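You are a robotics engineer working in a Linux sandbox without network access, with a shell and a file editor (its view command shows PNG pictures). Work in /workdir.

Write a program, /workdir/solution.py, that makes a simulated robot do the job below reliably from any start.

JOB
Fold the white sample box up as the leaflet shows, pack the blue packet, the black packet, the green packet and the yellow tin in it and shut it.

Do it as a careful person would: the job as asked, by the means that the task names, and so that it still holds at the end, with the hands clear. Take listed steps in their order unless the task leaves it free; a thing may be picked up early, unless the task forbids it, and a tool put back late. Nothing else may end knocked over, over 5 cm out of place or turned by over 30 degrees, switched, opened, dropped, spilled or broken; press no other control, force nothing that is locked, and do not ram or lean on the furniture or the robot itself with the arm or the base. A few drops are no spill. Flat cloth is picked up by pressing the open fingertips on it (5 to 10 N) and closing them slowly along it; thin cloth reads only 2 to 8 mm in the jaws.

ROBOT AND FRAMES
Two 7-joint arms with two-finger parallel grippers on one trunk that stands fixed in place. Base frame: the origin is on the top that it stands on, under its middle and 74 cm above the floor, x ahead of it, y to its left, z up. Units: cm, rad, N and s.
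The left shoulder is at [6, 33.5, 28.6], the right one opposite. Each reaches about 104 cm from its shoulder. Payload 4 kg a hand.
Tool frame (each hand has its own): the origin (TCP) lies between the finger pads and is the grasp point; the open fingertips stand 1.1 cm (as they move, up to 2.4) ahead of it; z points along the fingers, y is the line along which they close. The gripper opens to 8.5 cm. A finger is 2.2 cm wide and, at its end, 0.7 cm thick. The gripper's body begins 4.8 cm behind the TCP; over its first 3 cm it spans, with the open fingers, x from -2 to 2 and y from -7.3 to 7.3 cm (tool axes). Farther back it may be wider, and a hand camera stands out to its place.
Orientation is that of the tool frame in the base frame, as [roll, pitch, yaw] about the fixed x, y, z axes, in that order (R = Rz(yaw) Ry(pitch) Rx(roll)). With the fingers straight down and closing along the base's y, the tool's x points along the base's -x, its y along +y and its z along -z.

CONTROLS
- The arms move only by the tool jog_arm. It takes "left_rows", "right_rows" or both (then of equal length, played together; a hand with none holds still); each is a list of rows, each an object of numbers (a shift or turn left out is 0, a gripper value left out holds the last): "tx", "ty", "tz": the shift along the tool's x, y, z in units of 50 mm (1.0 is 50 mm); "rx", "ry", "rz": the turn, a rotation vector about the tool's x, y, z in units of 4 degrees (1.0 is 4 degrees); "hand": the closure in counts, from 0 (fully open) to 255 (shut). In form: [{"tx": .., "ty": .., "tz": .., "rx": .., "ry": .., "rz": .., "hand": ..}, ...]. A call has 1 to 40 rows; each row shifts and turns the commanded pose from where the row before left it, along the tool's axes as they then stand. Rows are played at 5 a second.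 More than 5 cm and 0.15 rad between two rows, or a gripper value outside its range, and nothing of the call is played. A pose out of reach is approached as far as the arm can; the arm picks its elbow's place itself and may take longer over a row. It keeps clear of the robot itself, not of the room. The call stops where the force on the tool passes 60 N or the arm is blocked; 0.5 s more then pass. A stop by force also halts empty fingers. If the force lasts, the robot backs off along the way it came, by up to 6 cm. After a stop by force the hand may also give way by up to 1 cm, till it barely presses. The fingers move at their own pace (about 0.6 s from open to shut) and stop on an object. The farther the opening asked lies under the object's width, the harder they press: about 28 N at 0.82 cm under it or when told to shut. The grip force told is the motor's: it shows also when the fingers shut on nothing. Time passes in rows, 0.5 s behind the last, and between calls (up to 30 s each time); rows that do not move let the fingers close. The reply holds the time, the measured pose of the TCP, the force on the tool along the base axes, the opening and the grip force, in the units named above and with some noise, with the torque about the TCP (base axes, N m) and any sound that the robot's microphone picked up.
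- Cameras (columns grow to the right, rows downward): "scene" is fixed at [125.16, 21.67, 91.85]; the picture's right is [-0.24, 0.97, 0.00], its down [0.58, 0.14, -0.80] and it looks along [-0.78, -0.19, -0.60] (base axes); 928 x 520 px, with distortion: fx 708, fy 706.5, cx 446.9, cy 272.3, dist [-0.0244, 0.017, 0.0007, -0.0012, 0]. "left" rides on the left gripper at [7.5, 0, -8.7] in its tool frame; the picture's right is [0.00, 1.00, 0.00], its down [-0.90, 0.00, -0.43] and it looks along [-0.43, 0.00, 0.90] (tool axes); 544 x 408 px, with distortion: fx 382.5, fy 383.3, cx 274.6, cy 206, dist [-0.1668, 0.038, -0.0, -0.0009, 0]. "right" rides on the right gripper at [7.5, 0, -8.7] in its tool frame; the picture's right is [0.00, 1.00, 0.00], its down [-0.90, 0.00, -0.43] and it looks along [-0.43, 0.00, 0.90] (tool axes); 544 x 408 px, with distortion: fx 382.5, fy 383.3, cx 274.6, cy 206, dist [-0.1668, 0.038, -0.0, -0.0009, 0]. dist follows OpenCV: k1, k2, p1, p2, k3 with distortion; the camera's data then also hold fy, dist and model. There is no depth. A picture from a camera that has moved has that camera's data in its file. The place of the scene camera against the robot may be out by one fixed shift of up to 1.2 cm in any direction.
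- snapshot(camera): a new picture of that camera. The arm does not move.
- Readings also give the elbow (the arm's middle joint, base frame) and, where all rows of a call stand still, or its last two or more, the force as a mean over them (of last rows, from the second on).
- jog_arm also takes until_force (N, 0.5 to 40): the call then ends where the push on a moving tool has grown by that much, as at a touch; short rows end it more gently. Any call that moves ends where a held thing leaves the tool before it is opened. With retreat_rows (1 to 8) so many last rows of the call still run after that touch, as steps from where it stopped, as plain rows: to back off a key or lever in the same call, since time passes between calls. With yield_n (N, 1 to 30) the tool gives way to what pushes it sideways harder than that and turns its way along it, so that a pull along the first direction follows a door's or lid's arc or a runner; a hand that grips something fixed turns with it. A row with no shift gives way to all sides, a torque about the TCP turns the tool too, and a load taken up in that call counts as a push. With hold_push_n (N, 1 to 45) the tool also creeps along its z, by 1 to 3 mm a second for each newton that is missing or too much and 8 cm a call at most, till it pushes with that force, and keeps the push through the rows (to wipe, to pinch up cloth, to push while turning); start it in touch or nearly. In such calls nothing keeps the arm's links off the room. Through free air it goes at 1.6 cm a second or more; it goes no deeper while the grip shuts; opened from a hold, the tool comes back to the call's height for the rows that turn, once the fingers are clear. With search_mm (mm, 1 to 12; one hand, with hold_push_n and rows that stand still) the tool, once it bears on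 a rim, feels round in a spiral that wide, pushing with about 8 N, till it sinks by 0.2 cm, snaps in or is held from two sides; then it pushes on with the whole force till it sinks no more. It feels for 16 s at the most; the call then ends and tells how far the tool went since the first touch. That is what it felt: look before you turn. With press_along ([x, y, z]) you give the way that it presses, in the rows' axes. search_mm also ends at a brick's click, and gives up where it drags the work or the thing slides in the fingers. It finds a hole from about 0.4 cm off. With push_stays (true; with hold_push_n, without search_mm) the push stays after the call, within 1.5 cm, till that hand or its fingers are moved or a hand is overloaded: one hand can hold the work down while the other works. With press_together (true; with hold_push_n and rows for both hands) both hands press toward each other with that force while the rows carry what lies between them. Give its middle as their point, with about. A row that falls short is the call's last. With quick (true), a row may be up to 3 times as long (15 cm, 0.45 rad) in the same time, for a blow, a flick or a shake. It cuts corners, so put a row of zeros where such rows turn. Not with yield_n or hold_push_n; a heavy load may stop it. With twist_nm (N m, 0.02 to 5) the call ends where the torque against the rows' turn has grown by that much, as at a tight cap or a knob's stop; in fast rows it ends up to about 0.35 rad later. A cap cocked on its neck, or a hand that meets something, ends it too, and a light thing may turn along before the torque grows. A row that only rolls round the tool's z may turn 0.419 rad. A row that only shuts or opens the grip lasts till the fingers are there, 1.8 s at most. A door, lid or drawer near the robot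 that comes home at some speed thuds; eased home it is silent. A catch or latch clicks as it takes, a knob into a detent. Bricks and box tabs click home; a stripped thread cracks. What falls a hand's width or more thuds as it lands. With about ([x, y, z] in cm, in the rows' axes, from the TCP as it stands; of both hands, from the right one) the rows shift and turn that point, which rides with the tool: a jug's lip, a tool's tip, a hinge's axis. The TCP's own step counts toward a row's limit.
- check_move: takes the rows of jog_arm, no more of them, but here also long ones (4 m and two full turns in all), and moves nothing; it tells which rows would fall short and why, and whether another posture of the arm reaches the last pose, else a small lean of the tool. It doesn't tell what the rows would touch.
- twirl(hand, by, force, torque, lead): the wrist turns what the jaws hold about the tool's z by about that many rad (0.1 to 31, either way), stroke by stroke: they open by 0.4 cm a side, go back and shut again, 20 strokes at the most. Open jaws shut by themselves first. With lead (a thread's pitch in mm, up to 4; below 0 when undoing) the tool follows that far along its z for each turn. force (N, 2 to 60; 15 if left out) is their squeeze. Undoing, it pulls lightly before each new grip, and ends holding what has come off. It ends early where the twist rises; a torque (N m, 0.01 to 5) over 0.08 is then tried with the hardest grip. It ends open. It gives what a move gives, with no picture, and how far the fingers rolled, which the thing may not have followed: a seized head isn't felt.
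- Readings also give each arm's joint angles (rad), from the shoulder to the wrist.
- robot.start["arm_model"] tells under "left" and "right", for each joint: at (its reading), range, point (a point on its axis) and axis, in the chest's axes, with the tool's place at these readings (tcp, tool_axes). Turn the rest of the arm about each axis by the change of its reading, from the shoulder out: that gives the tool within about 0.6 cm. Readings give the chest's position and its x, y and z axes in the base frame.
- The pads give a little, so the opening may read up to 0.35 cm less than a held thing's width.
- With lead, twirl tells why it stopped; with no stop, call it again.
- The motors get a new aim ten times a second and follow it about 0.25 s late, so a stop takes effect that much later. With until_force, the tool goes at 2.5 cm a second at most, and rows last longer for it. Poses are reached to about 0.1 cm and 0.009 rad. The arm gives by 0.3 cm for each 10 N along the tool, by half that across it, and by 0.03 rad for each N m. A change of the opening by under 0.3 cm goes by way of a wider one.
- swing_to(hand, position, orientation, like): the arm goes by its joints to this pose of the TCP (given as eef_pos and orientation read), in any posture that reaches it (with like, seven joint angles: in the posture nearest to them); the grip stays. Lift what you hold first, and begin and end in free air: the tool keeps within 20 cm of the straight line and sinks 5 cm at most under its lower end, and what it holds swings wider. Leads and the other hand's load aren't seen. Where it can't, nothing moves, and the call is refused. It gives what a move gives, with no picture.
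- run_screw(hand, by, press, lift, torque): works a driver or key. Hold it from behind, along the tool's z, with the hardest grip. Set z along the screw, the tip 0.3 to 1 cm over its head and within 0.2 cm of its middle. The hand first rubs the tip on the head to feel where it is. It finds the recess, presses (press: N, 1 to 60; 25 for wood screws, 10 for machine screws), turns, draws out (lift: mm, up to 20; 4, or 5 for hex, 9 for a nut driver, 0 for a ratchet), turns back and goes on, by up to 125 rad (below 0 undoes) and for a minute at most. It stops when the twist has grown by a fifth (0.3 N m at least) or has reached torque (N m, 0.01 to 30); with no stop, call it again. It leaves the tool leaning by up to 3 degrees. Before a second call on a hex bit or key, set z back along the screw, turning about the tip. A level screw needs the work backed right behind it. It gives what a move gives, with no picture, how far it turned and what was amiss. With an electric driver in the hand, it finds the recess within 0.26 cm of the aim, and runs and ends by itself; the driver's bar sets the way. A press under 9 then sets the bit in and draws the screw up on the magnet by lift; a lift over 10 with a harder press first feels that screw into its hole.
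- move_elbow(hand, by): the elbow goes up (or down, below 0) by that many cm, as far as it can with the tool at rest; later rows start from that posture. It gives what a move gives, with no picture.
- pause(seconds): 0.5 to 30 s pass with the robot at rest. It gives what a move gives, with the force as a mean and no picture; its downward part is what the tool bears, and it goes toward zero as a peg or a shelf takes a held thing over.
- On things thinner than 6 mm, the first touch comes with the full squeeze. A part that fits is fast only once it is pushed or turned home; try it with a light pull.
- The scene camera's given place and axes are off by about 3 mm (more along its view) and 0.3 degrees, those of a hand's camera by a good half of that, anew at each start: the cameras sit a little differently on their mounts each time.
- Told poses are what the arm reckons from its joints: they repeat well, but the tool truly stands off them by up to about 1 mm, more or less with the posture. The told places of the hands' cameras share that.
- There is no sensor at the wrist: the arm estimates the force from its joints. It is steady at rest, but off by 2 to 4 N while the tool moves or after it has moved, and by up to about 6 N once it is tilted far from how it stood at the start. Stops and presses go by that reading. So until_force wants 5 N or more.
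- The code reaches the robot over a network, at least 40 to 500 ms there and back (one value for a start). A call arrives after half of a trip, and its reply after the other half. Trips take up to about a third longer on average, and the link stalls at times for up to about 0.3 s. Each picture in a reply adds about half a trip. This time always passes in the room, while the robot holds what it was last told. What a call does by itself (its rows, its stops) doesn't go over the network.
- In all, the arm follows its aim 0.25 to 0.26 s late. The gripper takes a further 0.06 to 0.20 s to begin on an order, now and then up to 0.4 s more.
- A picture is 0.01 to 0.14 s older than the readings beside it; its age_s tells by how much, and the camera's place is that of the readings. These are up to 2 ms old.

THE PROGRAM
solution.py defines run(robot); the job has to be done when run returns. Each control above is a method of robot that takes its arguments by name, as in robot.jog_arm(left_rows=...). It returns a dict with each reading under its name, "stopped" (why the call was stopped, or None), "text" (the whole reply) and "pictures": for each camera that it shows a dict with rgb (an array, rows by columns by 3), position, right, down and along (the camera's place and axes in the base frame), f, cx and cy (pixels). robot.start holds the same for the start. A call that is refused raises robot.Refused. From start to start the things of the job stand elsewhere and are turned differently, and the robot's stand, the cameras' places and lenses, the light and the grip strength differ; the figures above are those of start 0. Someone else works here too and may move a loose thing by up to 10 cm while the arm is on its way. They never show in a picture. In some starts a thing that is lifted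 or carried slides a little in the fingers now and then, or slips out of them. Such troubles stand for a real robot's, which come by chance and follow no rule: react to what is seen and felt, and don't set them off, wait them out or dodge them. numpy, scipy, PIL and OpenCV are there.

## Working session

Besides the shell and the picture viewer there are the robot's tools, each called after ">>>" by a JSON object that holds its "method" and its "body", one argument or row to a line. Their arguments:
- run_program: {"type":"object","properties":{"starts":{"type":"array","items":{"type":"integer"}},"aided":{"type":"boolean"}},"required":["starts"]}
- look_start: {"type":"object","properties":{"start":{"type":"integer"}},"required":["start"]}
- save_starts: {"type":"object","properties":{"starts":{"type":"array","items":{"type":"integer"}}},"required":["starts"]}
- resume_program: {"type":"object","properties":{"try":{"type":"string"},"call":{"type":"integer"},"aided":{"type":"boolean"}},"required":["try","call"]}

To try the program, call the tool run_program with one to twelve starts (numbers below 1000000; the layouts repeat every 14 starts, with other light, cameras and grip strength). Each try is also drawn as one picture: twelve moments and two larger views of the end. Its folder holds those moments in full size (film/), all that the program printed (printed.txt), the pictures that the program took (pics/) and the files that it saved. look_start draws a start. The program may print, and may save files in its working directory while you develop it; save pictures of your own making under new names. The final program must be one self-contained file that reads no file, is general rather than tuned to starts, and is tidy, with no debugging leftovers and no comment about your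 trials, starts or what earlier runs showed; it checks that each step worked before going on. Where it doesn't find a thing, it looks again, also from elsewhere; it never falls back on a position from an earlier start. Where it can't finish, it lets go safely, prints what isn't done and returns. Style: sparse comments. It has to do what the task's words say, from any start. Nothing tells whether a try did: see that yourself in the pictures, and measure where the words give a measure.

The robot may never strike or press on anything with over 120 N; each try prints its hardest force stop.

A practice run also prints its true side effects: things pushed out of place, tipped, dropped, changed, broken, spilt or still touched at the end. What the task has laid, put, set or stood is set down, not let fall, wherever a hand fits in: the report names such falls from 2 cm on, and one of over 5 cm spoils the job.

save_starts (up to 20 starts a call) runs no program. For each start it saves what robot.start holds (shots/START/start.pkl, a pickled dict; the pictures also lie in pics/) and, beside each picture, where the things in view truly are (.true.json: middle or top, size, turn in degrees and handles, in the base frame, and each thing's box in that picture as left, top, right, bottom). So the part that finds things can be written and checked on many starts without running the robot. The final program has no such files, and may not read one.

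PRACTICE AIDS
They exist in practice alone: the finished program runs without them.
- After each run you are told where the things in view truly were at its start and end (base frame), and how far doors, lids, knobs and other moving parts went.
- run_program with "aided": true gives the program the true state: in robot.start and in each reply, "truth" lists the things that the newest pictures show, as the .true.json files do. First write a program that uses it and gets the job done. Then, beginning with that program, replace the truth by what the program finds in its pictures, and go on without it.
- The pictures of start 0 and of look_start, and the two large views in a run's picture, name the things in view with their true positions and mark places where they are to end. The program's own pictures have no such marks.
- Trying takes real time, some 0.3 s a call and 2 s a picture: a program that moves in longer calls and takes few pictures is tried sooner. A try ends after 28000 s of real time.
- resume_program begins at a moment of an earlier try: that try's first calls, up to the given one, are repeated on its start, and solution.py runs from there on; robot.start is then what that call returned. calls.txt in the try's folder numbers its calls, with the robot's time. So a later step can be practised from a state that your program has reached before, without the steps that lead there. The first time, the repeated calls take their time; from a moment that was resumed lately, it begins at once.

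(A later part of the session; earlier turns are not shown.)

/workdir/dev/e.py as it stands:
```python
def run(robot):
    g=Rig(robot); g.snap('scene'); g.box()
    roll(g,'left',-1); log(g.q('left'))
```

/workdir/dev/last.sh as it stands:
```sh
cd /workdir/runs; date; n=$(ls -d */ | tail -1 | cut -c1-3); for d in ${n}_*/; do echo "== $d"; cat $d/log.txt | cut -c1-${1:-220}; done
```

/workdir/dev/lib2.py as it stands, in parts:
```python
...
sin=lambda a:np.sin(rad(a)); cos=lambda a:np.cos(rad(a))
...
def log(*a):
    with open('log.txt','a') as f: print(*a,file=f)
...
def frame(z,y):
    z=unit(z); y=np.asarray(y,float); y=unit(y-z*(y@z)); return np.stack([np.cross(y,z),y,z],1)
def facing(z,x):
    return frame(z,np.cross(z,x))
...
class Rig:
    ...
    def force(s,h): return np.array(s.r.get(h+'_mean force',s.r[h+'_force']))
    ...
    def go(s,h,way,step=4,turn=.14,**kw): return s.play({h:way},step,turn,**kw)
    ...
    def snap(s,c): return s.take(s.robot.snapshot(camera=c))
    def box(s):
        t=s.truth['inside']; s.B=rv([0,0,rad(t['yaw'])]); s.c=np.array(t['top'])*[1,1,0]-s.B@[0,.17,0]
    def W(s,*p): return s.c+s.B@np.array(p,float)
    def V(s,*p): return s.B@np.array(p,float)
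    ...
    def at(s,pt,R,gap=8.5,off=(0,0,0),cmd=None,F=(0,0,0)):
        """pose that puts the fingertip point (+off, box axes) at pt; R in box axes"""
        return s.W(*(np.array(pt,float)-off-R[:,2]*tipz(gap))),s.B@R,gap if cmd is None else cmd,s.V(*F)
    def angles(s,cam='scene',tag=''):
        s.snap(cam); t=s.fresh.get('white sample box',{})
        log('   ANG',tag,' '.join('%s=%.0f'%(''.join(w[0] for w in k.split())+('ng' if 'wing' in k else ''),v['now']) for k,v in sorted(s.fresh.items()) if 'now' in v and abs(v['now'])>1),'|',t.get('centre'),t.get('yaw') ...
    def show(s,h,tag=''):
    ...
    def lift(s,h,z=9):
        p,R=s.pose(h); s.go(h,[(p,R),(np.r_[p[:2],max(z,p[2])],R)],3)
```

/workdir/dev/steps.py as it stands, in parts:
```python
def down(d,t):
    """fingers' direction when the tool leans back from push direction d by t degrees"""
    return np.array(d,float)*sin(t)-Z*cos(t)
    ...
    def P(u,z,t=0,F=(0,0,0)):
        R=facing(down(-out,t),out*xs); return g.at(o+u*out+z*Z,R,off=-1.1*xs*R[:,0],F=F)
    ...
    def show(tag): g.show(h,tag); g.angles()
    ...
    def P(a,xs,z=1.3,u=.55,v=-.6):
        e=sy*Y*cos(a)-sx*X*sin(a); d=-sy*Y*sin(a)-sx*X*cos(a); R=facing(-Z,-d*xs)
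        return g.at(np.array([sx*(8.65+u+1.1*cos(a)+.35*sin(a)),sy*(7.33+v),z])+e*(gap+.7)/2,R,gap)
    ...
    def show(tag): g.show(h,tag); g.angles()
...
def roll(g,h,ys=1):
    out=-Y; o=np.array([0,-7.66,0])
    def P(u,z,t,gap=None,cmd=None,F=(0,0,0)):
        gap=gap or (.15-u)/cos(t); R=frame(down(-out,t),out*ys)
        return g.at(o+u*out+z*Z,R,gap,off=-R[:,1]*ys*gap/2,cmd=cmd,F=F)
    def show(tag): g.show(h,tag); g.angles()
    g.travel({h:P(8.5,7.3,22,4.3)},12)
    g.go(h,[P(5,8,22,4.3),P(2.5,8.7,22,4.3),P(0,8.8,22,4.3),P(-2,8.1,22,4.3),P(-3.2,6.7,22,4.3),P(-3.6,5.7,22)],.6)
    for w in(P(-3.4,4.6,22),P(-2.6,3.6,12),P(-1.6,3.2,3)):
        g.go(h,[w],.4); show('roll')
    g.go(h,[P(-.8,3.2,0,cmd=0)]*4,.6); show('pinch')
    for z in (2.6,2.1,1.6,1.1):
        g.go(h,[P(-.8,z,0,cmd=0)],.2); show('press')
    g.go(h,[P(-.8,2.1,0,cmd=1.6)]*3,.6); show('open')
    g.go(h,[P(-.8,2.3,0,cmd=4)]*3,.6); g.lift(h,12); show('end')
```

```bash
cd /workdir/dev; python3 - <<'E'
s=open('steps.py').read()
i=s.index("    g.go(h,[P(-.8,3.2,0,cmd=0)]*4")
s=s[:i]+'''    g.go(h,[P(-1.4,2.6,0)],.6); show('straddle')
    def S(t,z,gap,x=0):
        R=frame(-Z,out*ys); R=frame(-Z*cos(t)+R[:,0]*sin(t),out*ys)
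        return g.W(x,-7.66+(gap or .95)/2-.15,z),g.B@R,gap
    g.go(h,[S(48,5,1.5)],.6); show('lean')
    for z in (4.5,4,3.6,3.2,2.8,2.4):
        g.go(h,[S(48,z,1.5)],.2); show('press')
        if g.force(h)[2]>20: break
    g.go(h,[S(48,z,0)]*4,.2); show('shut'); g.snap(h)
    g.go(h,[S(48,z-.4,0)],.2); show('more')
    g.go(h,[S(48,z-.4,1.5)]*3,.2); show('open')
    g.go(h,[S(48,5,1.5)],.6); show('open')
    g.go(h,[S(48,5,4)]*3,.6); g.lift(h,12); show('end')
'''
open('steps.py','w').write(s)
E
cat lib2.py steps.py e.py > ../solution.py
```

```text
(no output)
```

>>> {"method": "resume_program", "body": {
  "try": "runs/017_start7",
  "call": 118,
  "aided": true
}}

```text
start 7: the program ran to its end; ended at 229 s after 38 calls; force stops 0; side effects: kit box is still touched; picture: runs/019_start7/film.png
truly, at the start (base frame, cm): white sample box middle [52.2, 13.5, 0.2], turned 177.0 degrees; blue packet middle [45.0, 42.5, 1.0], turned 176.0 degrees; white sample box inside top [52.2, 13.3, 0.3], turned 177.0 degrees; black packet middle [42.9, 56.3, 0.9], turned 22.0 degrees; green packet middle [53.5, 51.1, 1.0], turned 156.0 degrees; yellow tin middle [61.8, 44.5, 0.9], turned -1.0 degrees; white sample box right back ear middle [40.5, 3.9, 0.2], turned to 0.0 degrees (shut 90.0, open 0.0); leaflet middle [16.5, -5.2, 13.3], turned 90.0 degrees; white sample box right lid wing middle [41.1, -6.2, 0.2], turned to 0.0 degrees (shut 90.0, open 0.0); white sample box right side middle [41.0, 14.0, 0.2], turned to -0.0 degrees (shut 90.0, open 0.0); white sample box back wall middle [51.7, 3.3, 0.2], turned to -0.0 degrees (shut 90.0, open 0.0); white sample box lid middle [51.2, -6.4, 0.2], turned to -0.0 degrees (shut 90.0, open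 0.0); white sample box inner wall middle [53.0, 29.4, 0.2], turned to -0.0 degrees (shut 90.0, open 0.0); white sample box right front ear middle [41.5, 24.3, 0.2], turned to -0.0 degrees (shut 90.0, open 0.0); white sample box wall top middle [52.9, 26.6, 0.2], turned to -0.0 degrees (shut 90.0, open 0.0); white sample box lid flap middle [50.8, -15.6, 0.2], turned to 0.0 degrees (shut 90.0, open 0.0)
truly, at the end (base frame, cm): white sample box middle [51.9, 13.2, 0.2], turned 177.0 degrees; blue packet middle [45.0, 42.5, 1.0], turned 176.0 degrees; white sample box inside top [51.9, 13.1, 0.3], turned 177.0 degrees; black packet middle [42.9, 56.3, 0.9], turned 22.0 degrees; green packet middle [53.5, 51.1, 1.0], turned 156.0 degrees; yellow tin middle [61.8, 44.5, 0.9], turned -1.0 degrees; white sample box inner wall middle [52.3, 21.8, 5.8], turned to 71.8 degrees (shut 90.0, open 0.0); white sample box right back ear middle [45.4, 6.0, 3.1], turned to 85.9 degrees (shut 90.0, open 0.0); white sample box back wall middle [51.5, 3.0, 0.2], turned to 0.1 degrees (shut 90.0, open 0.0); white sample box left back ear middle [57.9, 5.4, 3.1], turned to 85.7 degrees (shut 90.0, open 0.0); white sample box wall top middle [52.4, 24.1, 4.5], turned to 34.5 degrees (shut 90.0, open 0.0); white sample box right side middle [42.9, 13.7, 2.7], turned to 80.8 degrees (shut 90.0, open 0.0); white sample box left side middle [61.0, 12.8, 2.7], turned to 80.3 degrees (shut 90.0, open 0.0); white sample box front wall middle [52.4, 22.5, 2.2], turned to 51.7 degrees (shut 90.0, open 0.0); white sample box right front ear middle [46.1, 21.0, 3.1], turned to 86.4 degrees (shut 90.0, open 0.0); white sample box left front ear middle [58.5, 20.4, 3.2], turned to 86.9 degrees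 (shut 90.0, open 0.0)
truly, parts that move: white sample box right back ear turns from 90 (shut) to 0 (open) degrees: 0 at the start, 0 to 86.1 on the way, 85.9 at the end; white sample box right lid wing turns from 90 (shut) to 0 (open) degrees: 0 at the start, 0 to 0.1 on the way, 0.1 at the end; white sample box right side turns from 90 (shut) to 0 (open) degrees: -0 at the start, -0 to 88.3 on the way, 80.8 at the end; white sample box back wall turns from 90 (shut) to 0 (open) degrees: -0 at the start, -0.4 to 4.2 on the way, 0.1 at the end; white sample box lid turns from 90 (shut) to 0 (open) degrees: -0 at the start, -0.1 to -0 on the way, -0.1 at the end; white sample box inner wall turns from 90 (shut) to 0 (open) degrees: -0 at the start, -0 to 122.7 on the way, 71.8 at the end; white sample box right front ear turns from 90 (shut) to 0 (open) degrees: -0 at the start, -0 to 97 on the way, 86.4 at the end; white sample box wall top turns from 90 (shut) to 0 (open) degrees: -0 at the start, -0 to 68.8 on the way, 34.5 at the end
```

```bash
sh /workdir/dev/last.sh 170
```

```text
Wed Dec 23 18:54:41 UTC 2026
== 019_start7/
roll l t 202.7 p [-0.1  -6.88  6.36] err [ 0.1  0.  -0.4] F [-0. -1.  8.] gap 3.97
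   ANG  fw=91 iw=76 lbe=86 lfe=94 ls=81 rbe=86 rfe=94 rs=81 wt=28 | [51.6, 13.3, 0.1] 178.0 0
roll l t 203.8 p [-0.16 -6.7   6.27] err [ 0.16 -0.22 -0.67] F [ 3.  1. 15.] gap 3.33
   ANG  fw=90 iw=95 lbe=86 lfe=91 ls=82 rbe=86 rfe=91 rs=82 wt=23 | [51.6, 13.3, 0.1] 178.0 0
roll l t 205.0 p [-0.14 -6.6   6.27] err [ 0.14 -0.46 -0.72] F [ 0.  4. 14.] gap 2.94
   ANG  fw=89 iw=103 lbe=86 lfe=89 ls=83 rbe=86 rfe=89 rs=83 wt=24 | [51.6, 13.3, 0.1] 178.0 0
straddle l t 206.4 p [-0.15 -6.64  6.05] err [ 0.15 -0.4  -1.04] F [ 2.  4. 19.] gap 2.62
   ANG  fw=89 iw=108 lbe=86 lfe=90 ls=84 rbe=86 rfe=90 rs=84 wt=28 | [51.6, 13.3, 0.1] 178.0 0
lean l t 208.9 p [ 0.68 -6.9   5.24] err [-0.68 -0.16 -0.24] F [14.  1. 12.] gap 1.98
   ANG  fw=89 iw=114 lbe=86 lfe=90 ls=86 rbe=86 rfe=90 rs=86 wt=44 | [51.8, 13.3, 0.1] 177.0 0
   >> stopped in row 3 (left hand): the held thing left the tool
press l t 211.7 p [ 0.04 -7.06  4.6 ] err [-0.04  0.   -0.1 ] F [2. 2. 5.] gap 1.66
   ANG  fw=90 iw=123 lbe=86 lfe=90 ls=87 rbe=86 rfe=90 rs=87 wt=42 | [51.9, 13.4, 0.2] 177.0 0
press l t 213.0 p [-0.03 -7.1   4.26] err [ 0.03  0.04 -0.26] F [2. 1. 6.] gap 1.63
   ANG  fw=90 iw=122 lbe=86 lfe=90 ls=87 rbe=86 rfe=90 rs=87 wt=45 | [51.9, 13.4, 0.2] 177.0 0
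press l t 214.2 p [-0.06 -7.12  3.84] err [ 0.06  0.06 -0.24] F [2. 1. 5.] gap 1.6
   ANG  fw=90 iw=122 lbe=86 lfe=90 ls=87 rbe=86 rfe=90 rs=87 wt=47 | [51.9, 13.4, 0.2] 177.0 0
press l t 215.3 p [-0.05 -7.09  3.46] err [ 0.05  0.03 -0.26] F [1. 1. 4.] gap 1.6
   ANG  fw=90 iw=122 lbe=86 lfe=90 ls=88 rbe=86 rfe=90 rs=88 wt=48 | [51.9, 13.4, 0.2] 177.0 0
press l t 216.7 p [-0.03 -7.14  3.39] err [ 0.03  0.08 -0.59] F [ 1.  1. 12.] gap 1.6
   ANG  fw=90 iw=122 lbe=86 lfe=90 ls=88 rbe=86 rfe=90 rs=88 wt=49 | [51.9, 13.4, 0.2] 177.0 0
press l t 217.8 p [-0.03 -7.14  3.34] err [ 0.03  0.08 -0.94] F [ 2.  2. 21.] gap 1.6
   ANG  fw=90 iw=121 lbe=86 lfe=90 ls=88 rbe=86 rfe=90 rs=88 wt=50 | [51.9, 13.4, 0.2] 177.0 0
shut l t 219.6 p [-0.03 -7.41  3.23] err [ 0.03  0.07 -0.83] F [ 1.  3. 21.] gap 0.99
   ANG  fw=90 iw=121 lbe=86 lfe=90 ls=88 rbe=86 rfe=90 rs=88 wt=58 | [51.9, 13.4, 0.2] 177.0 0
more l t 220.9 p [-0.04 -7.41  3.21] err [ 0.04  0.07 -1.21] F [ 3.  3. 28.] gap 0.99
   ANG  fw=90 iw=120 lbe=86 ls=88 rbe=86 rs=88 wt=59 | [51.9, 13.4, 0.2] 177.0 0
open l t 222.5 p [-0.02 -7.32  3.1 ] err [ 0.02  0.26 -1.1 ] F [ 3. -1. 26.] gap 1.44
   ANG  fw=90 iw=107 lbe=86 ls=88 rbe=86 rs=88 wt=69 | [51.9, 13.4, 0.2] 177.0 0
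open l t 224.2 p [-0.01 -7.1   4.92] err [0.01 0.04 0.08] F [ 1.  1. -3.] gap 1.57
   ANG  bw=4 fw=90 iw=113 lbe=86 ls=88 rbe=86 rs=88 wt=57 | [51.9, 13.5, 0.7] 177.0 4
end l t 228.4 p [ 0.03 -5.83 12.  ] err [-0.01 -0.01  0.  ] F [-1.  1. -0.] gap 3.97
   ANG  fw=52 iw=72 lbe=86 lfe=87 ls=80 rbe=86 rfe=86 rs=81 wt=34 | [51.9, 13.2, 0.2] 177.0 0
[ 0.95  0.63  0.59  2.48 -0.12 -0.64 -0.43]
```

```bash
cd /workdir/dev; python3 - <<'E'
s=open('steps.py').read()
i=s.index("    g.go(h,[P(-1.4,2.6,0)],.6)")
s=s[:i]+'''    g.go(h,[P(-1.6,3.2,3,cmd=0)]*3,.6); show('pinch')
    def S(t,z,gap,x=0):
        R=frame(-Z,out*ys); R=frame(-Z*cos(t)+R[:,0]*sin(t),out*ys)
        return g.W(x,-7.66+max(gap,.95)/2-.15,z),g.B@R,gap
    g.go(h,[S(0,5.6,0),S(0,5.6,1.3),S(0,5.6,1.3),S(45,4.5,1.3)],.6); show('lean')
    for z in (3.4,2.9,2.4,2):
        g.go(h,[S(45,z,1.3)],.2); show('press')
    for gap in (1,1.3,.9,1.3):
        g.go(h,[S(45,z,gap)]*3,.2); show('gap')
    g.go(h,[S(45,z,3)]*3,.2); show('open')
    g.go(h,[S(45,5,4)],.6); g.lift(h,12); show('end'); g.snap(h)
'''
open('steps.py','w').write(s)
E
cat lib2.py steps.py e.py > ../solution.py
```

```text
(no output)
```

>>> {"method": "resume_program", "body": {
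  "try": "runs/017_start7",
  "call": 118,
  "aided": true
}}

```text
start 7: the program ran to its end; ended at 230 s after 36 calls; force stops 0; side effects: kit box is still touched; picture: runs/020_start7/film.png
truly, at the start (base frame, cm): white sample box middle [52.2, 13.5, 0.2], turned 177.0 degrees; blue packet middle [45.0, 42.5, 1.0], turned 176.0 degrees; white sample box inside top [52.2, 13.3, 0.3], turned 177.0 degrees; black packet middle [42.9, 56.3, 0.9], turned 22.0 degrees; green packet middle [53.5, 51.1, 1.0], turned 156.0 degrees; yellow tin middle [61.8, 44.5, 0.9], turned -1.0 degrees; white sample box right back ear middle [40.5, 3.9, 0.2], turned to 0.0 degrees (shut 90.0, open 0.0); leaflet middle [16.5, -5.2, 13.3], turned 90.0 degrees; white sample box right lid wing middle [41.1, -6.2, 0.2], turned to 0.0 degrees (shut 90.0, open 0.0); white sample box right side middle [41.0, 14.0, 0.2], turned to -0.0 degrees (shut 90.0, open 0.0); white sample box back wall middle [51.7, 3.3, 0.2], turned to -0.0 degrees (shut 90.0, open 0.0); white sample box lid middle [51.2, -6.4, 0.2], turned to -0.0 degrees (shut 90.0, open 0.0); white sample box inner wall middle [53.0, 29.4, 0.2], turned to -0.0 degrees (shut 90.0, open 0.0); white sample box right front ear middle [41.5, 24.3, 0.2], turned to -0.0 degrees (shut 90.0, open 0.0); white sample box wall top middle [52.9, 26.6, 0.2], turned to -0.0 degrees (shut 90.0, open 0.0); white sample box lid flap middle [50.8, -15.6, 0.2], turned to 0.0 degrees (shut 90.0, open 0.0)
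truly, at the end (base frame, cm): white sample box middle [51.6, 13.4, 0.2], turned 179.0 degrees; blue packet middle [45.0, 42.5, 1.0], turned 176.0 degrees; white sample box inside top [51.6, 13.3, 0.3], turned 179.0 degrees; black packet middle [42.9, 56.3, 0.9], turned 22.0 degrees; green packet middle [53.5, 51.1, 1.0], turned 156.0 degrees; yellow tin middle [61.8, 44.5, 0.9], turned -1.0 degrees; white sample box inner wall middle [51.8, 21.9, 5.7], turned to 70.9 degrees (shut 90.0, open 0.0); white sample box back wall middle [51.5, 3.2, 0.2], turned to 0.2 degrees (shut 90.0, open 0.0); white sample box right back ear middle [45.3, 6.0, 3.1], turned to 85.7 degrees (shut 90.0, open 0.0); white sample box left back ear middle [57.8, 5.8, 3.1], turned to 85.5 degrees (shut 90.0, open 0.0); white sample box wall top middle [51.8, 24.2, 4.5], turned to 36.5 degrees (shut 90.0, open 0.0); white sample box right side middle [42.6, 13.6, 2.7], turned to 80.8 degrees (shut 90.0, open 0.0); white sample box left side middle [60.7, 13.3, 2.7], turned to 80.3 degrees (shut 90.0, open 0.0); white sample box front wall middle [51.8, 22.7, 2.2], turned to 52.0 degrees (shut 90.0, open 0.0); white sample box left front ear middle [58.0, 20.8, 3.2], turned to 86.8 degrees (shut 90.0, open 0.0); white sample box right front ear middle [45.6, 21.0, 3.1], turned to 86.4 degrees (shut 90.0, open 0.0)
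truly, parts that move: white sample box right back ear turns from 90 (shut) to 0 (open) degrees: 0 at the start, 0 to 86.1 on the way, 85.7 at the end; white sample box right lid wing turns from 90 (shut) to 0 (open) degrees: 0 at the start, 0 to 0 on the way, 0 at the end; white sample box right side turns from 90 (shut) to 0 (open) degrees: -0 at the start, -0 to 88.2 on the way, 80.8 at the end; white sample box back wall turns from 90 (shut) to 0 (open) degrees: -0 at the start, -0.4 to 3.4 on the way, 0.2 at the end; white sample box lid turns from 90 (shut) to 0 (open) degrees: -0 at the start, -0 to -0 on the way, -0 at the end; white sample box inner wall turns from 90 (shut) to 0 (open) degrees: -0 at the start, -0 to 122.3 on the way, 70.9 at the end; white sample box right front ear turns from 90 (shut) to 0 (open) degrees: -0 at the start, -0 to 106.8 on the way, 86.4 at the end; white sample box wall top turns from 90 (shut) to 0 (open) degrees: -0 at the start, -0 to 72.5 on the way, 36.5 at the end
```

```bash
sh /workdir/dev/last.sh 170
```

```text
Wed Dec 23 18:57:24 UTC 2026
== 020_start7/
roll l t 202.6 p [-0.08 -6.67  6.88] err [ 0.08 -0.21 -0.92] F [ 2.  0. 18.] gap 4.19
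   ANG  fw=92 iw=56 lbe=86 lfe=104 ls=81 rbe=86 rfe=105 rs=81 wt=35 | [51.6, 13.3, 0.1] 178.0 0
roll l t 203.9 p [-0.12 -6.59  7.27] err [ 0.12 -0.33 -1.67] F [ 8.  2. 35.] gap 3.23
   ANG  fw=92 iw=73 lbe=86 lfe=102 ls=81 rbe=86 rfe=103 rs=82 wt=25 | [51.6, 13.3, 0.1] 178.0 0
roll l t 205.0 p [-0.11 -6.4   7.37] err [ 0.11 -0.66 -1.82] F [ 8.  6. 33.] gap 2.94
   ANG  fw=91 iw=92 lbe=86 lfe=98 ls=82 rbe=86 rfe=99 rs=82 wt=13 | [51.6, 13.3, 0.1] 178.0 0
pinch l t 206.4 p [-0.18 -7.14  5.98] err [ 0.18  0.08 -0.43] F [-1. -1.  7.] gap 1.73
   ANG  fw=89 iw=112 lbe=86 lfe=90 ls=86 rbe=86 rfe=90 rs=86 wt=43 | [51.6, 13.3, 0.1] 178.0 0
lean l t 209.3 p [ 0.24 -7.03  4.55] err [-0.24 -0.13 -0.05] F [5. 2. 4.] gap 1.44
   ANG  fw=90 iw=122 lbe=86 lfe=90 ls=88 rbe=86 rfe=90 rs=88 wt=47 | [51.6, 13.3, 0.1] 178.0 0
press l t 211.3 p [-0.09 -7.09  3.63] err [ 0.09 -0.07 -0.23] F [1. 1. 6.] gap 1.41
   ANG  fw=90 iw=122 lbe=86 lfe=90 ls=88 rbe=86 rfe=90 rs=88 wt=51 | [51.6, 13.3, 0.1] 178.0 0
   >> stopped in row 3 (left hand): the held thing left the tool
press l t 213.8 p [-0.13 -7.12  3.24] err [ 0.13 -0.04 -0.34] F [2. 2. 5.] gap 1.41
   ANG  fw=90 iw=121 lbe=86 lfe=90 ls=88 rbe=86 rfe=90 rs=88 wt=52 | [51.6, 13.3, 0.2] 178.0 0
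press l t 215.1 p [-0.05 -7.13  3.09] err [ 0.05 -0.03 -0.69] F [ 4.  0. 15.] gap 1.41
   ANG  fw=90 iw=120 lbe=86 lfe=90 ls=88 rbe=86 rfe=90 rs=88 wt=53 | [51.6, 13.3, 0.2] 178.0 0
press l t 216.3 p [-0.05 -7.12  3.01] err [ 0.05 -0.04 -1.01] F [ 4.  0. 20.] gap 1.41
   ANG  fw=90 iw=111 lbe=86 lfe=90 ls=88 rbe=86 rfe=90 rs=88 wt=63 | [51.6, 13.3, 0.2] 178.0 0
gap l t 218.2 p [-0.07 -7.19  2.94] err [ 0.07 -0.12 -0.94] F [ 3.  3. 19.] gap 1.25
   ANG  fw=90 iw=110 lbe=86 lfe=90 ls=88 rbe=86 rfe=90 rs=88 wt=67 | [51.6, 13.3, 0.2] 178.0 0
gap l t 219.6 p [-0.07 -7.03  2.9 ] err [ 0.07 -0.13 -0.9 ] F [ 3.  3. 19.] gap 1.63
   ANG  fw=89 iw=100 lbe=86 lfe=90 ls=88 rbe=86 rfe=90 rs=88 wt=72 | [51.6, 13.3, 0.2] 178.0 0
gap l t 221.5 p [-0.05 -7.18  2.9 ] err [ 0.05 -0.16 -0.9 ] F [ 3.  4. 19.] gap 1.31
   ANG  fw=90 iw=105 lbe=86 lfe=90 ls=88 rbe=86 rfe=90 rs=88 wt=70 | [51.6, 13.3, 0.2] 178.0 0
gap l t 223.3 p [-0.05 -7.18  2.9 ] err [ 0.05  0.02 -0.9 ] F [ 4.  0. 19.] gap 1.31
   ANG  fw=90 iw=106 lbe=86 lfe=90 ls=88 rbe=86 rfe=90 rs=88 wt=70 | [51.6, 13.3, 0.2] 178.0 0
open l t 225.5 p [-0.08 -6.88  2.93] err [ 0.08  0.57 -0.93] F [ 1. -8. 18.] gap 3.01
   ANG  fw=91 iw=107 lbe=86 lfe=91 ls=88 rbe=86 rfe=91 rs=88 wt=69 | [51.6, 13.1, 0.2] 178.0 0
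end l t 229.3 p [ 0.03 -5.77 12.04] err [-0.01  0.02 -0.04] F [-1.  0.  0.] gap 3.97
   ANG  fw=52 iw=71 lbe=86 lfe=87 ls=80 rbe=86 rfe=86 rs=81 wt=36 | [51.6, 13.4, 0.2] 179.0 0
[ 0.9   0.57  0.54  2.43 -0.13 -0.51 -0.37]
```

```bash
cd /workdir/dev; grep -n "22[0-3]\.[0-9] s" ../runs/020_start7/calls.txt; cat > e.py <<'E'
def run(robot):
    g=Rig(robot); g.snap('scene'); g.box(); h='left'; p,R=g.cmd[h]
    def show(tag): g.show(h,tag); g.angles()
    for gap in (.55,.1,1.3,.55,0,1.3,3):
        g.go(h,[(p,R,gap)]*3); show(gap)
    g.lift(h,12); show('end'); g.snap(h)
E
cat lib2.py steps.py e.py > ../solution.py
```

```text
145:145 221.5 s jog_arm
146:146 221.6 s snapshot
147:147 223.3 s jog_arm
148:148 223.4 s snapshot
```

>>> {"method": "resume_program", "body": {
  "try": "runs/020_start7",
  "call": 148,
  "aided": true
}}

```text
start 7: the program ran to its end; ended at 237 s after 18 calls; force stops 0; side effects: kit box is still touched; picture: runs/021_start7/film.png
truly, at the start (base frame, cm): white sample box middle [52.2, 13.5, 0.2], turned 177.0 degrees; blue packet middle [45.0, 42.5, 1.0], turned 176.0 degrees; white sample box inside top [52.2, 13.3, 0.3], turned 177.0 degrees; black packet middle [42.9, 56.3, 0.9], turned 22.0 degrees; green packet middle [53.5, 51.1, 1.0], turned 156.0 degrees; yellow tin middle [61.8, 44.5, 0.9], turned -1.0 degrees; white sample box right back ear middle [40.5, 3.9, 0.2], turned to 0.0 degrees (shut 90.0, open 0.0); leaflet middle [16.5, -5.2, 13.3], turned 90.0 degrees; white sample box right lid wing middle [41.1, -6.2, 0.2], turned to 0.0 degrees (shut 90.0, open 0.0); white sample box right side middle [41.0, 14.0, 0.2], turned to -0.0 degrees (shut 90.0, open 0.0); white sample box back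 wall middle [51.7, 3.3, 0.2], turned to -0.0 degrees (shut 90.0, open 0.0); white sample box lid middle [51.2, -6.4, 0.2], turned to -0.0 degrees (shut 90.0, open 0.0); white sample box inner wall middle [53.0, 29.4, 0.2], turned to -0.0 degrees (shut 90.0, open 0.0); white sample box right front ear middle [41.5, 24.3, 0.2], turned to -0.0 degrees (shut 90.0, open 0.0); white sample box wall top middle [52.9, 26.6, 0.2], turned to -0.0 degrees (shut 90.0, open 0.0); white sample box lid flap middle [50.8, -15.6, 0.2], turned to 0.0 degrees (shut 90.0, open 0.0)
truly, at the end (base frame, cm): white sample box middle [51.4, 14.1, 0.2], turned 178.0 degrees; blue packet middle [45.0, 42.5, 1.0], turned 176.0 degrees; white sample box inside top [51.4, 13.9, 0.3], turned 178.0 degrees; black packet middle [42.9, 56.3, 0.9], turned 22.0 degrees; green packet middle [53.5, 51.1, 1.0], turned 156.0 degrees; yellow tin middle [61.8, 44.5, 0.9], turned -1.0 degrees; white sample box inner wall middle [51.7, 22.5, 5.7], turned to 70.9 degrees (shut 90.0, open 0.0); white sample box back wall middle [51.1, 3.9, 0.2], turned to 0.1 degrees (shut 90.0, open 0.0); white sample box left back ear middle [57.5, 6.4, 3.1], turned to 85.7 degrees (shut 90.0, open 0.0); white sample box right back ear middle [44.9, 6.7, 3.1], turned to 85.9 degrees (shut 90.0, open 0.0); white sample box wall top middle [51.7, 24.9, 4.5], turned to 37.2 degrees (shut 90.0, open 0.0); white sample box front wall middle [51.7, 23.3, 2.2], turned to 52.1 degrees (shut 90.0, open 0.0); white sample box left side middle [60.5, 13.8, 2.7], turned to 80.3 degrees (shut 90.0, open 0.0); white sample box right side middle [42.4, 14.4, 2.7], turned to 80.8 degrees (shut 90.0, open 0.0); white sample box left front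 ear middle [57.8, 21.4, 3.2], turned to 86.8 degrees (shut 90.0, open 0.0); white sample box right front ear middle [45.5, 21.8, 3.1], turned to 86.4 degrees (shut 90.0, open 0.0)
truly, parts that move: white sample box right back ear turns from 90 (shut) to 0 (open) degrees: 0 at the start, 0 to 86.1 on the way, 85.9 at the end; white sample box right lid wing turns from 90 (shut) to 0 (open) degrees: 0 at the start, 0 to 0 on the way, 0 at the end; white sample box right side turns from 90 (shut) to 0 (open) degrees: -0 at the start, -0 to 88.3 on the way, 80.8 at the end; white sample box back wall turns from 90 (shut) to 0 (open) degrees: -0 at the start, -0.4 to 0.3 on the way, 0.1 at the end; white sample box lid turns from 90 (shut) to 0 (open) degrees: -0 at the start, -0 to -0 on the way, -0 at the end; white sample box inner wall turns from 90 (shut) to 0 (open) degrees: -0 at the start, -0 to 122.3 on the way, 70.9 at the end; white sample box right front ear turns from 90 (shut) to 0 (open) degrees: -0 at the start, -0 to 106.8 on the way, 86.4 at the end; white sample box wall top turns from 90 (shut) to 0 (open) degrees: -0 at the start, -0 to 72.5 on the way, 37.2 at the end
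```

```bash
sh /workdir/dev/last.sh 170
```

```text
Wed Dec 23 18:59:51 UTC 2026
== 021_start7/
0.55 l t 225.1 p [-0.08 -7.2   2.9 ] err [0.01 0.03 0.  ] F [ 3. -0. 18.] gap 1.09
   ANG  fw=90 iw=109 lbe=86 lfe=90 ls=88 rbe=86 rfe=90 rs=88 wt=70 | [51.5, 13.2, 0.2] 177.0 0
0.1 l t 226.4 p [-0.09 -7.21  2.9 ] err [0.02 0.04 0.  ] F [ 2.  1. 18.] gap 0.99
   ANG  fw=90 iw=110 lbe=86 lfe=90 ls=88 rbe=86 rfe=90 rs=88 wt=70 | [51.5, 13.2, 0.2] 177.0 0
1.3 l t 229.0 p [-0.03 -7.22  3.01] err [-0.04  0.05 -0.11] F [-0. -0.  1.] gap 1.28
   ANG  fw=90 iw=112 lbe=86 lfe=90 ls=88 rbe=86 rfe=90 rs=88 wt=65 | [51.5, 13.2, 0.2] 177.0 0
0.55 l t 230.6 p [-0.02 -7.21  3.01] err [-0.05  0.04 -0.11] F [-1. -0.  3.] gap 0.96
   ANG  fw=90 iw=114 lbe=86 lfe=90 ls=88 rbe=86 rfe=90 rs=88 wt=66 | [51.5, 13.2, 0.2] 177.0 0
0 l t 231.9 p [-0.02 -7.21  3.01] err [-0.05  0.04 -0.11] F [-0. -0.  4.] gap 0.96
   ANG  fw=90 iw=114 lbe=86 lfe=90 ls=88 rbe=86 rfe=90 rs=88 wt=65 | [51.5, 13.2, 0.2] 177.0 0
1.3 l t 233.5 p [-0.02 -7.19  3.01] err [-0.05  0.02 -0.11] F [-1. -0.  3.] gap 1.28
   ANG  fw=90 iw=112 lbe=86 lfe=90 ls=88 rbe=86 rfe=90 rs=88 wt=65 | [51.5, 13.2, 0.2] 177.0 0
3 l t 235.0 p [-0.03 -7.2   3.04] err [-0.04  0.03 -0.14] F [-0. -0.  4.] gap 3.01
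   ANG  fw=90 iw=103 lbe=86 lfe=90 ls=88 rbe=86 rfe=90 rs=88 wt=64 | [51.5, 13.2, 0.2] 177.0 0
end l t 236.8 p [ 0.16 -7.12 11.15] err [-0.2  -0.08  0.85] F [2. 0. 0.] gap 3.01
   ANG  fw=52 iw=71 lbe=86 lfe=87 ls=80 rbe=86 rfe=86 rs=81 wt=37 | [51.4, 14.1, 0.2] 178.0 0
```

```bash
cd /workdir/dev; grep -n "22[3-6]\.[0-9] s" ../runs/021_start7/calls.txt; cat > e.py <<'E'
def run(robot):
    g=Rig(robot); g.snap('scene'); g.box(); h='left'; p,R=g.cmd[h]
    def show(tag): g.show(h,tag); g.angles()
    for z in (.3,.6,.9,1.2,1.5):
        g.go(h,[(p-z*Z,R)],.2); show(z)
    for gap in (1.3,3):
        g.go(h,[(p-z*Z,R,gap)]*3); show(gap)
    g.go(h,[(p+2*Z,R,3)]); g.lift(h,12); show('end'); g.snap(h)
E
cat lib2.py steps.py e.py > ../solution.py
```

```text
147:147 223.3 s jog_arm
148:148 223.4 s snapshot
149:149 223.6 s snapshot
150:150 225.1 s jog_arm
151:151 225.2 s snapshot
152:152 226.4 s jog_arm
153:153 226.5 s snapshot
```

>>> {"method": "resume_program", "body": {
  "try": "runs/021_start7",
  "call": 151,
  "aided": true
}}

```text
start 7: the program ran to its end; ended at 238 s after 19 calls; force stops 0; side effects: kit box is still touched; picture: runs/022_start7/film.png
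truly, at the start (base frame, cm): white sample box middle [52.2, 13.5, 0.2], turned 177.0 degrees; blue packet middle [45.0, 42.5, 1.0], turned 176.0 degrees; white sample box inside top [52.2, 13.3, 0.3], turned 177.0 degrees; black packet middle [42.9, 56.3, 0.9], turned 22.0 degrees; green packet middle [53.5, 51.1, 1.0], turned 156.0 degrees; yellow tin middle [61.8, 44.5, 0.9], turned -1.0 degrees; white sample box right back ear middle [40.5, 3.9, 0.2], turned to 0.0 degrees (shut 90.0, open 0.0); leaflet middle [16.5, -5.2, 13.3], turned 90.0 degrees; white sample box right lid wing middle [41.1, -6.2, 0.2], turned to 0.0 degrees (shut 90.0, open 0.0); white sample box right side middle [41.0, 14.0, 0.2], turned to -0.0 degrees (shut 90.0, open 0.0); white sample box back wall middle [51.7, 3.3, 0.2], turned to -0.0 degrees (shut 90.0, open 0.0); white sample box lid middle [51.2, -6.4, 0.2], turned to -0.0 degrees (shut 90.0, open 0.0); white sample box inner wall middle [53.0, 29.4, 0.2], turned to -0.0 degrees (shut 90.0, open 0.0); white sample box right front ear middle [41.5, 24.3, 0.2], turned to -0.0 degrees (shut 90.0, open 0.0); white sample box wall top middle [52.9, 26.6, 0.2], turned to -0.0 degrees (shut 90.0, open 0.0); white sample box lid flap middle [50.8, -15.6, 0.2], turned to 0.0 degrees (shut 90.0, open 0.0)
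truly, at the end (base frame, cm): white sample box middle [51.5, 14.2, 0.2], turned 178.0 degrees; blue packet middle [45.0, 42.5, 1.0], turned 176.0 degrees; white sample box inside top [51.5, 14.0, 0.3], turned 178.0 degrees; black packet middle [42.9, 56.3, 0.9], turned 22.0 degrees; green packet middle [53.5, 51.1, 1.0], turned 156.0 degrees; yellow tin middle [61.8, 44.5, 0.9], turned -1.0 degrees; white sample box inner wall middle [51.8, 22.6, 5.7], turned to 70.9 degrees (shut 90.0, open 0.0); white sample box back wall middle [51.2, 4.0, 0.2], turned to 0.0 degrees (shut 90.0, open 0.0); white sample box right back ear middle [45.1, 6.9, 3.1], turned to 85.8 degrees (shut 90.0, open 0.0); white sample box left back ear middle [57.6, 6.5, 3.1], turned to 85.6 degrees (shut 90.0, open 0.0); white sample box wall top middle [51.8, 25.0, 4.5], turned to 36.6 degrees (shut 90.0, open 0.0); white sample box front wall middle [51.8, 23.4, 2.2], turned to 52.1 degrees (shut 90.0, open 0.0); white sample box right side middle [42.5, 14.5, 2.7], turned to 80.8 degrees (shut 90.0, open 0.0); white sample box right front ear middle [45.6, 21.9, 3.1], turned to 86.4 degrees (shut 90.0, open 0.0); white sample box left side middle [60.6, 13.9, 2.7], turned to 80.3 degrees (shut 90.0, open 0.0); white sample box left front ear middle [57.9, 21.5, 3.2], turned to 86.8 degrees (shut 90.0, open 0.0)
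truly, parts that move: white sample box right back ear turns from 90 (shut) to 0 (open) degrees: 0 at the start, 0 to 86.1 on the way, 85.8 at the end; white sample box right lid wing turns from 90 (shut) to 0 (open) degrees: 0 at the start, 0 to 0.1 on the way, 0.1 at the end; white sample box right side turns from 90 (shut) to 0 (open) degrees: -0 at the start, -0 to 88.3 on the way, 80.8 at the end; white sample box back wall turns from 90 (shut) to 0 (open) degrees: -0 at the start, -0.1 to -0 on the way, 0 at the end; white sample box lid turns from 90 (shut) to 0 (open) degrees: -0 at the start, -0.1 to -0 on the way, -0.1 at the end; white sample box inner wall turns from 90 (shut) to 0 (open) degrees: -0 at the start, -0 to 109.8 on the way, 70.9 at the end; white sample box right front ear turns from 90 (shut) to 0 (open) degrees: -0 at the start, -0 to 86.4 on the way, 86.4 at the end; white sample box wall top turns from 90 (shut) to 0 (open) degrees: -0 at the start, -0 to 69.9 on the way, 36.6 at the end
```

```bash
sh /workdir/dev/last.sh 170
```

```text
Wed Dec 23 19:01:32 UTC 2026
== 022_start7/
0.3 l t 226.4 p [-0.06 -7.21  2.9 ] err [ 0.01  0.01 -0.3 ] F [ 3.  1. 23.] gap 1.09
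   ANG  fw=90 iw=109 lbe=86 ls=88 rbe=86 rs=88 wt=70 | [51.5, 13.2, 0.2] 177.0 0
0.6 l t 227.6 p [-0.07 -7.21  2.89] err [ 0.02  0.01 -0.59] F [ 3. -1. 31.] gap 1.09
   ANG  fw=90 iw=109 lbe=86 ls=88 rbe=86 rs=88 wt=70 | [51.5, 13.2, 0.2] 177.0 0
0.9 l t 228.7 p [-0.07 -7.21  2.88] err [ 0.02  0.01 -0.88] F [ 4. -3. 36.] gap 1.09
   ANG  fw=90 iw=109 lbe=86 ls=88 rbe=86 rs=88 wt=70 | [51.5, 13.2, 0.2] 177.0 0
1.2 l t 229.9 p [-0.08 -7.21  2.86] err [ 0.03  0.01 -1.16] F [ 4. -3. 43.] gap 1.02
   ANG  fw=90 iw=109 lbe=86 ls=88 rbe=86 rs=88 wt=70 | [51.5, 13.2, 0.2] 177.0 0
1.5 l t 231.0 p [-0.05 -7.19  2.85] err [ 0.   -0.01 -1.45] F [ 6. -3. 50.] gap 1.02
   ANG  fw=90 iw=109 lbe=86 ls=88 rbe=86 rs=88 wt=70 | [51.6, 13.2, 0.2] 177.0 0
1.3 l t 233.4 p [ 0.04 -7.21  2.91] err [-0.09  0.01 -1.51] F [0. 2. 1.] gap 1.31
   ANG  fw=90 iw=110 lbe=86 ls=88 rbe=86 rs=88 wt=67 | [51.5, 13.2, 0.2] 177.0 0
3 l t 235.2 p [ 0.04 -7.26  2.92] err [-0.09  0.06 -1.52] F [1. 2. 3.] gap 3.04
   ANG  fw=90 iw=104 lbe=86 ls=88 rbe=86 rs=88 wt=64 | [51.5, 13.2, 0.2] 177.0 0
end l t 237.7 p [ 0.28 -7.15 11.22] err [-0.25 -0.    0.78] F [ 1.  0. -1.] gap 3.01
   ANG  fw=52 iw=71 lbe=86 lfe=87 ls=80 rbe=86 rfe=86 rs=81 wt=37 | [51.5, 14.2, 0.2] 178.0 0
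```

```bash
cd /workdir/dev; cat > e.py <<'E'
def run(robot):
    g=Rig(robot); g.snap('scene'); g.box(); h='left'; p,R=g.cmd[h]
    g.snap('right'); 
    for k,v in g.fresh.items():
        if 'wall' in k: log(k,v)
    g.lift('right',5); g.go('right',[g.at((0,-1,1),facing(down(-Y,12),Y),0)],1); g.snap('right'); g.snap('left')
    g.go(h,[(p,R,1.3)]*3); g.snap('right')
    g.go(h,[(p,R,3)]*3); g.snap('right')
E
cat lib2.py steps.py e.py > ../solution.py
```

```text
(no output)
```

>>> {"method": "resume_program", "body": {
  "try": "runs/021_start7",
  "call": 151,
  "aided": true
}}

```text
start 7: the program ran to its end; ended at 232 s after 10 calls; force stops 0; side effects: kit box roll is still touched; kit box inner is still touched; picture: runs/023_start7/film.png
truly, at the start (base frame, cm): white sample box middle [52.2, 13.5, 0.2], turned 177.0 degrees; blue packet middle [45.0, 42.5, 1.0], turned 176.0 degrees; white sample box inside top [52.2, 13.3, 0.3], turned 177.0 degrees; black packet middle [42.9, 56.3, 0.9], turned 22.0 degrees; green packet middle [53.5, 51.1, 1.0], turned 156.0 degrees; yellow tin middle [61.8, 44.5, 0.9], turned -1.0 degrees; white sample box right back ear middle [40.5, 3.9, 0.2], turned to 0.0 degrees (shut 90.0, open 0.0); leaflet middle [16.5, -5.2, 13.3], turned 90.0 degrees; white sample box right lid wing middle [41.1, -6.2, 0.2], turned to 0.0 degrees (shut 90.0, open 0.0); white sample box right side middle [41.0, 14.0, 0.2], turned to -0.0 degrees (shut 90.0, open 0.0); white sample box back wall middle [51.7, 3.3, 0.2], turned to -0.0 degrees (shut 90.0, open 0.0); white sample box lid middle [51.2, -6.4, 0.2], turned to -0.0 degrees (shut 90.0, open 0.0); white sample box inner wall middle [53.0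, 29.4, 0.2], turned to -0.0 degrees (shut 90.0, open 0.0); white sample box right front ear middle [41.5, 24.3, 0.2], turned to -0.0 degrees (shut 90.0, open 0.0); white sample box wall top middle [52.9, 26.6, 0.2], turned to -0.0 degrees (shut 90.0, open 0.0); white sample box lid flap middle [50.8, -15.6, 0.2], turned to 0.0 degrees (shut 90.0, open 0.0)
truly, at the end (base frame, cm): white sample box middle [51.5, 13.2, 0.2], turned 177.0 degrees; blue packet middle [45.0, 42.5, 1.0], turned 176.0 degrees; white sample box inside top [51.5, 13.1, 0.3], turned 177.0 degrees; black packet middle [42.9, 56.3, 0.9], turned 22.0 degrees; green packet middle [53.5, 51.1, 1.0], turned 156.0 degrees; yellow tin middle [61.8, 44.5, 0.9], turned -1.0 degrees; white sample box front wall middle [51.9, 20.9, 2.7], turned to 89.1 degrees (shut 90.0, open 0.0); white sample box inner wall middle [51.9, 19.8, 3.1], turned to 102.5 degrees (shut 90.0, open 0.0); white sample box wall top middle [51.9, 20.6, 5.4], turned to 65.3 degrees (shut 90.0, open 0.0); white sample box right side middle [42.8, 13.7, 2.7], turned to 87.8 degrees (shut 90.0, open 0.0); white sample box left side middle [60.3, 12.8, 2.7], turned to 87.8 degrees (shut 90.0, open 0.0); white sample box right back ear middle [45.2, 6.1, 2.8], turned to 86.1 degrees (shut 90.0, open 0.0); white sample box left back ear middle [57.0, 5.4, 2.8], turned to 85.9 degrees (shut 90.0, open 0.0); white sample box back wall middle [51.0, 3.0, 0.2], turned to -0.0 degrees (shut 90.0, open 0.0); white sample box lid middle [50.4, -6.7, 0.2], turned to 0.0 degrees (shut 90.0, open 0.0); white sample box right lid wing middle [40.3, -6.4, 0.2], turned to 0.1 degrees (shut 90.0, open 0.0)
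truly, parts that move: white sample box right back ear turns from 90 (shut) to 0 (open) degrees: 0 at the start, 0 to 86.1 on the way, 86.1 at the end; white sample box right lid wing turns from 90 (shut) to 0 (open) degrees: 0 at the start, 0 to 0.1 on the way, 0.1 at the end; white sample box right side turns from 90 (shut) to 0 (open) degrees: -0 at the start, -0 to 88.4 on the way, 87.8 at the end; white sample box back wall turns from 90 (shut) to 0 (open) degrees: -0 at the start, -0.9 to -0 on the way, -0 at the end; white sample box lid turns from 90 (shut) to 0 (open) degrees: -0 at the start, -0 to -0 on the way, 0 at the end; white sample box inner wall turns from 90 (shut) to 0 (open) degrees: -0 at the start, -0 to 109.8 on the way, 102.5 at the end; white sample box right front ear turns from 90 (shut) to 0 (open) degrees: -0 at the start, -0 to 90 on the way, 89.5 at the end; white sample box wall top turns from 90 (shut) to 0 (open) degrees: -0 at the start, -0 to 70.3 on the way, 65.3 at the end
```

```bash
sh /workdir/dev/last.sh 400; cd /workdir/runs/023_start7; ls pics | tail -12; python3 -c "
import cv2,glob,numpy as np
f=sorted(glob.glob('pics/*right.png'))[-3:]+sorted(glob.glob('pics/*left.png'))[-1:]
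I=[cv2.imread(x) for x in f]
cv2.imwrite('/workdir/dev/v.png',np.vstack([np.hstack(I[:2]),np.hstack(I[2:])]))"
```

```text
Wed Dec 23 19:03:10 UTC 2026
== 023_start7/
inner wall {'name': 'white sample box inner wall', 'centre': [51.9, 20.2, 3.0], 'handles': [[51.9, 20.1, 1.3]], 'moves': 'turns', 'axis': [1.0, -0.05, 0.0], 'pivot': [51.9, 20.3, 5.5], 'now': 108.9, 'shut_open': [90.0, 0.0]}
front wall {'name': 'white sample box front wall', 'centre': [51.9, 20.9, 2.7], 'moves': 'turns', 'axis': [1.0, -0.05, 0.0], 'pivot': [51.9, 20.9, 0.2], 'now': 89.9, 'shut_open': [90.0, 0.0]}
wall top {'name': 'white sample box wall top', 'centre': [51.9, 20.6, 5.4], 'moves': 'turns', 'axis': [1.0, -0.05, 0.0], 'pivot': [51.9, 20.9, 5.3], 'now': 69.5, 'shut_open': [90.0, 0.0]}
back wall {'name': 'white sample box back wall', 'centre': [51.0, 3.0, 0.2], 'moves': 'turns', 'axis': [-1.0, 0.05, 0.0], 'pivot': [51.1, 5.6, 0.2], 'now': -0.0, 'shut_open': [90.0, 0.0]}
188_scene.json
188_scene.png
189_right.json
189_right.png
192_right.json
192_right.png
193_left.json
193_left.png
195_right.json
195_right.png
197_right.json
197_right.png
```

View /workdir/dev/v.png

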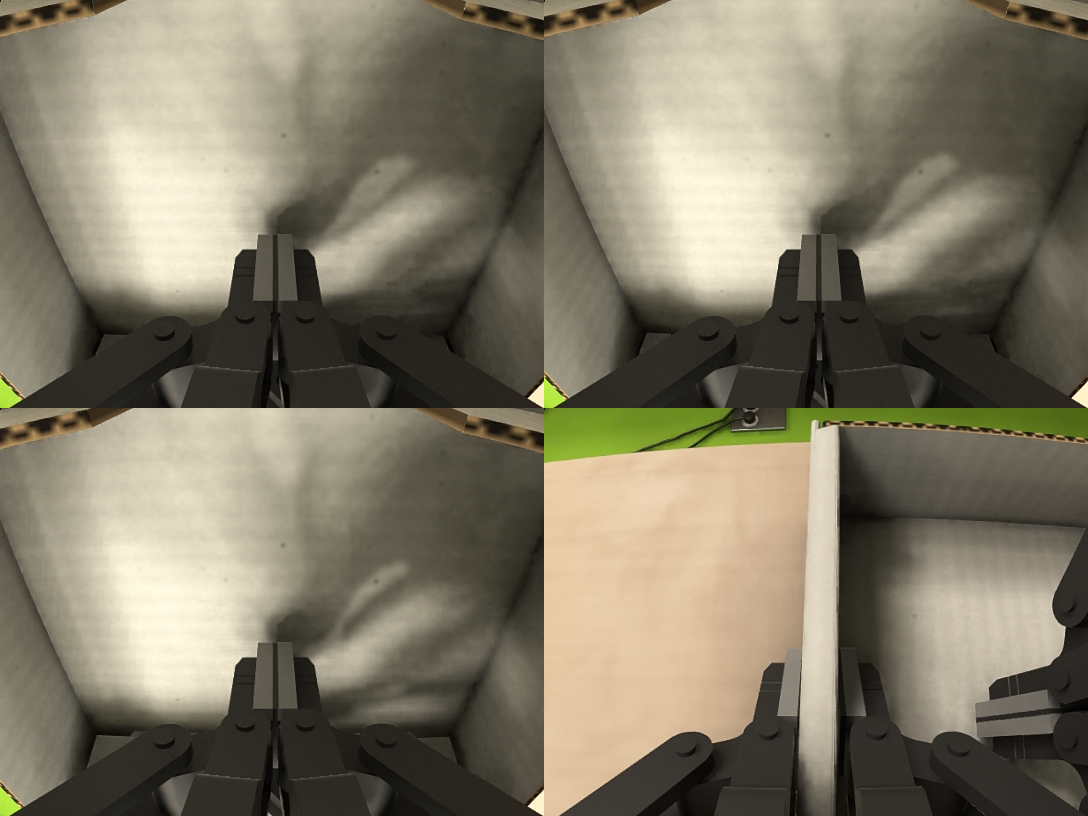

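```bash
cd /workdir/dev; sed -i "s/'%s=%.0f'%/'%s=%.1f'%/" lib2.py; cat > e.py <<'E'
def run(robot):
    g=Rig(robot); g.snap('scene'); g.box(); h='left'; p,R=g.cmd[h]
    def show(tag): g.show(h,tag); g.angles()
    g.go(h,[(p-.6*Z,R,.3)]*3,.2); show('.3')
    g.go(h,[(p-.6*Z,R,0)]*3,.2); show('0')
    for z in (.9,1.2,1.5):
        g.go(h,[(p-z*Z,R)],.2); show(z)
    for y in (-.5,.5,0):
        g.go(h,[(p-z*Z+g.V(0,y,0),R)],.2); show(y)
    for gap in (1.3,3):
        g.go(h,[(p-z*Z,R,gap)]*3); show(gap)
    g.go(h,[(p+2*Z,R,3)]); g.lift(h,12); show('end'); g.snap(h)
E
cat lib2.py steps.py e.py > ../solution.py
```

```text
(no output)
```

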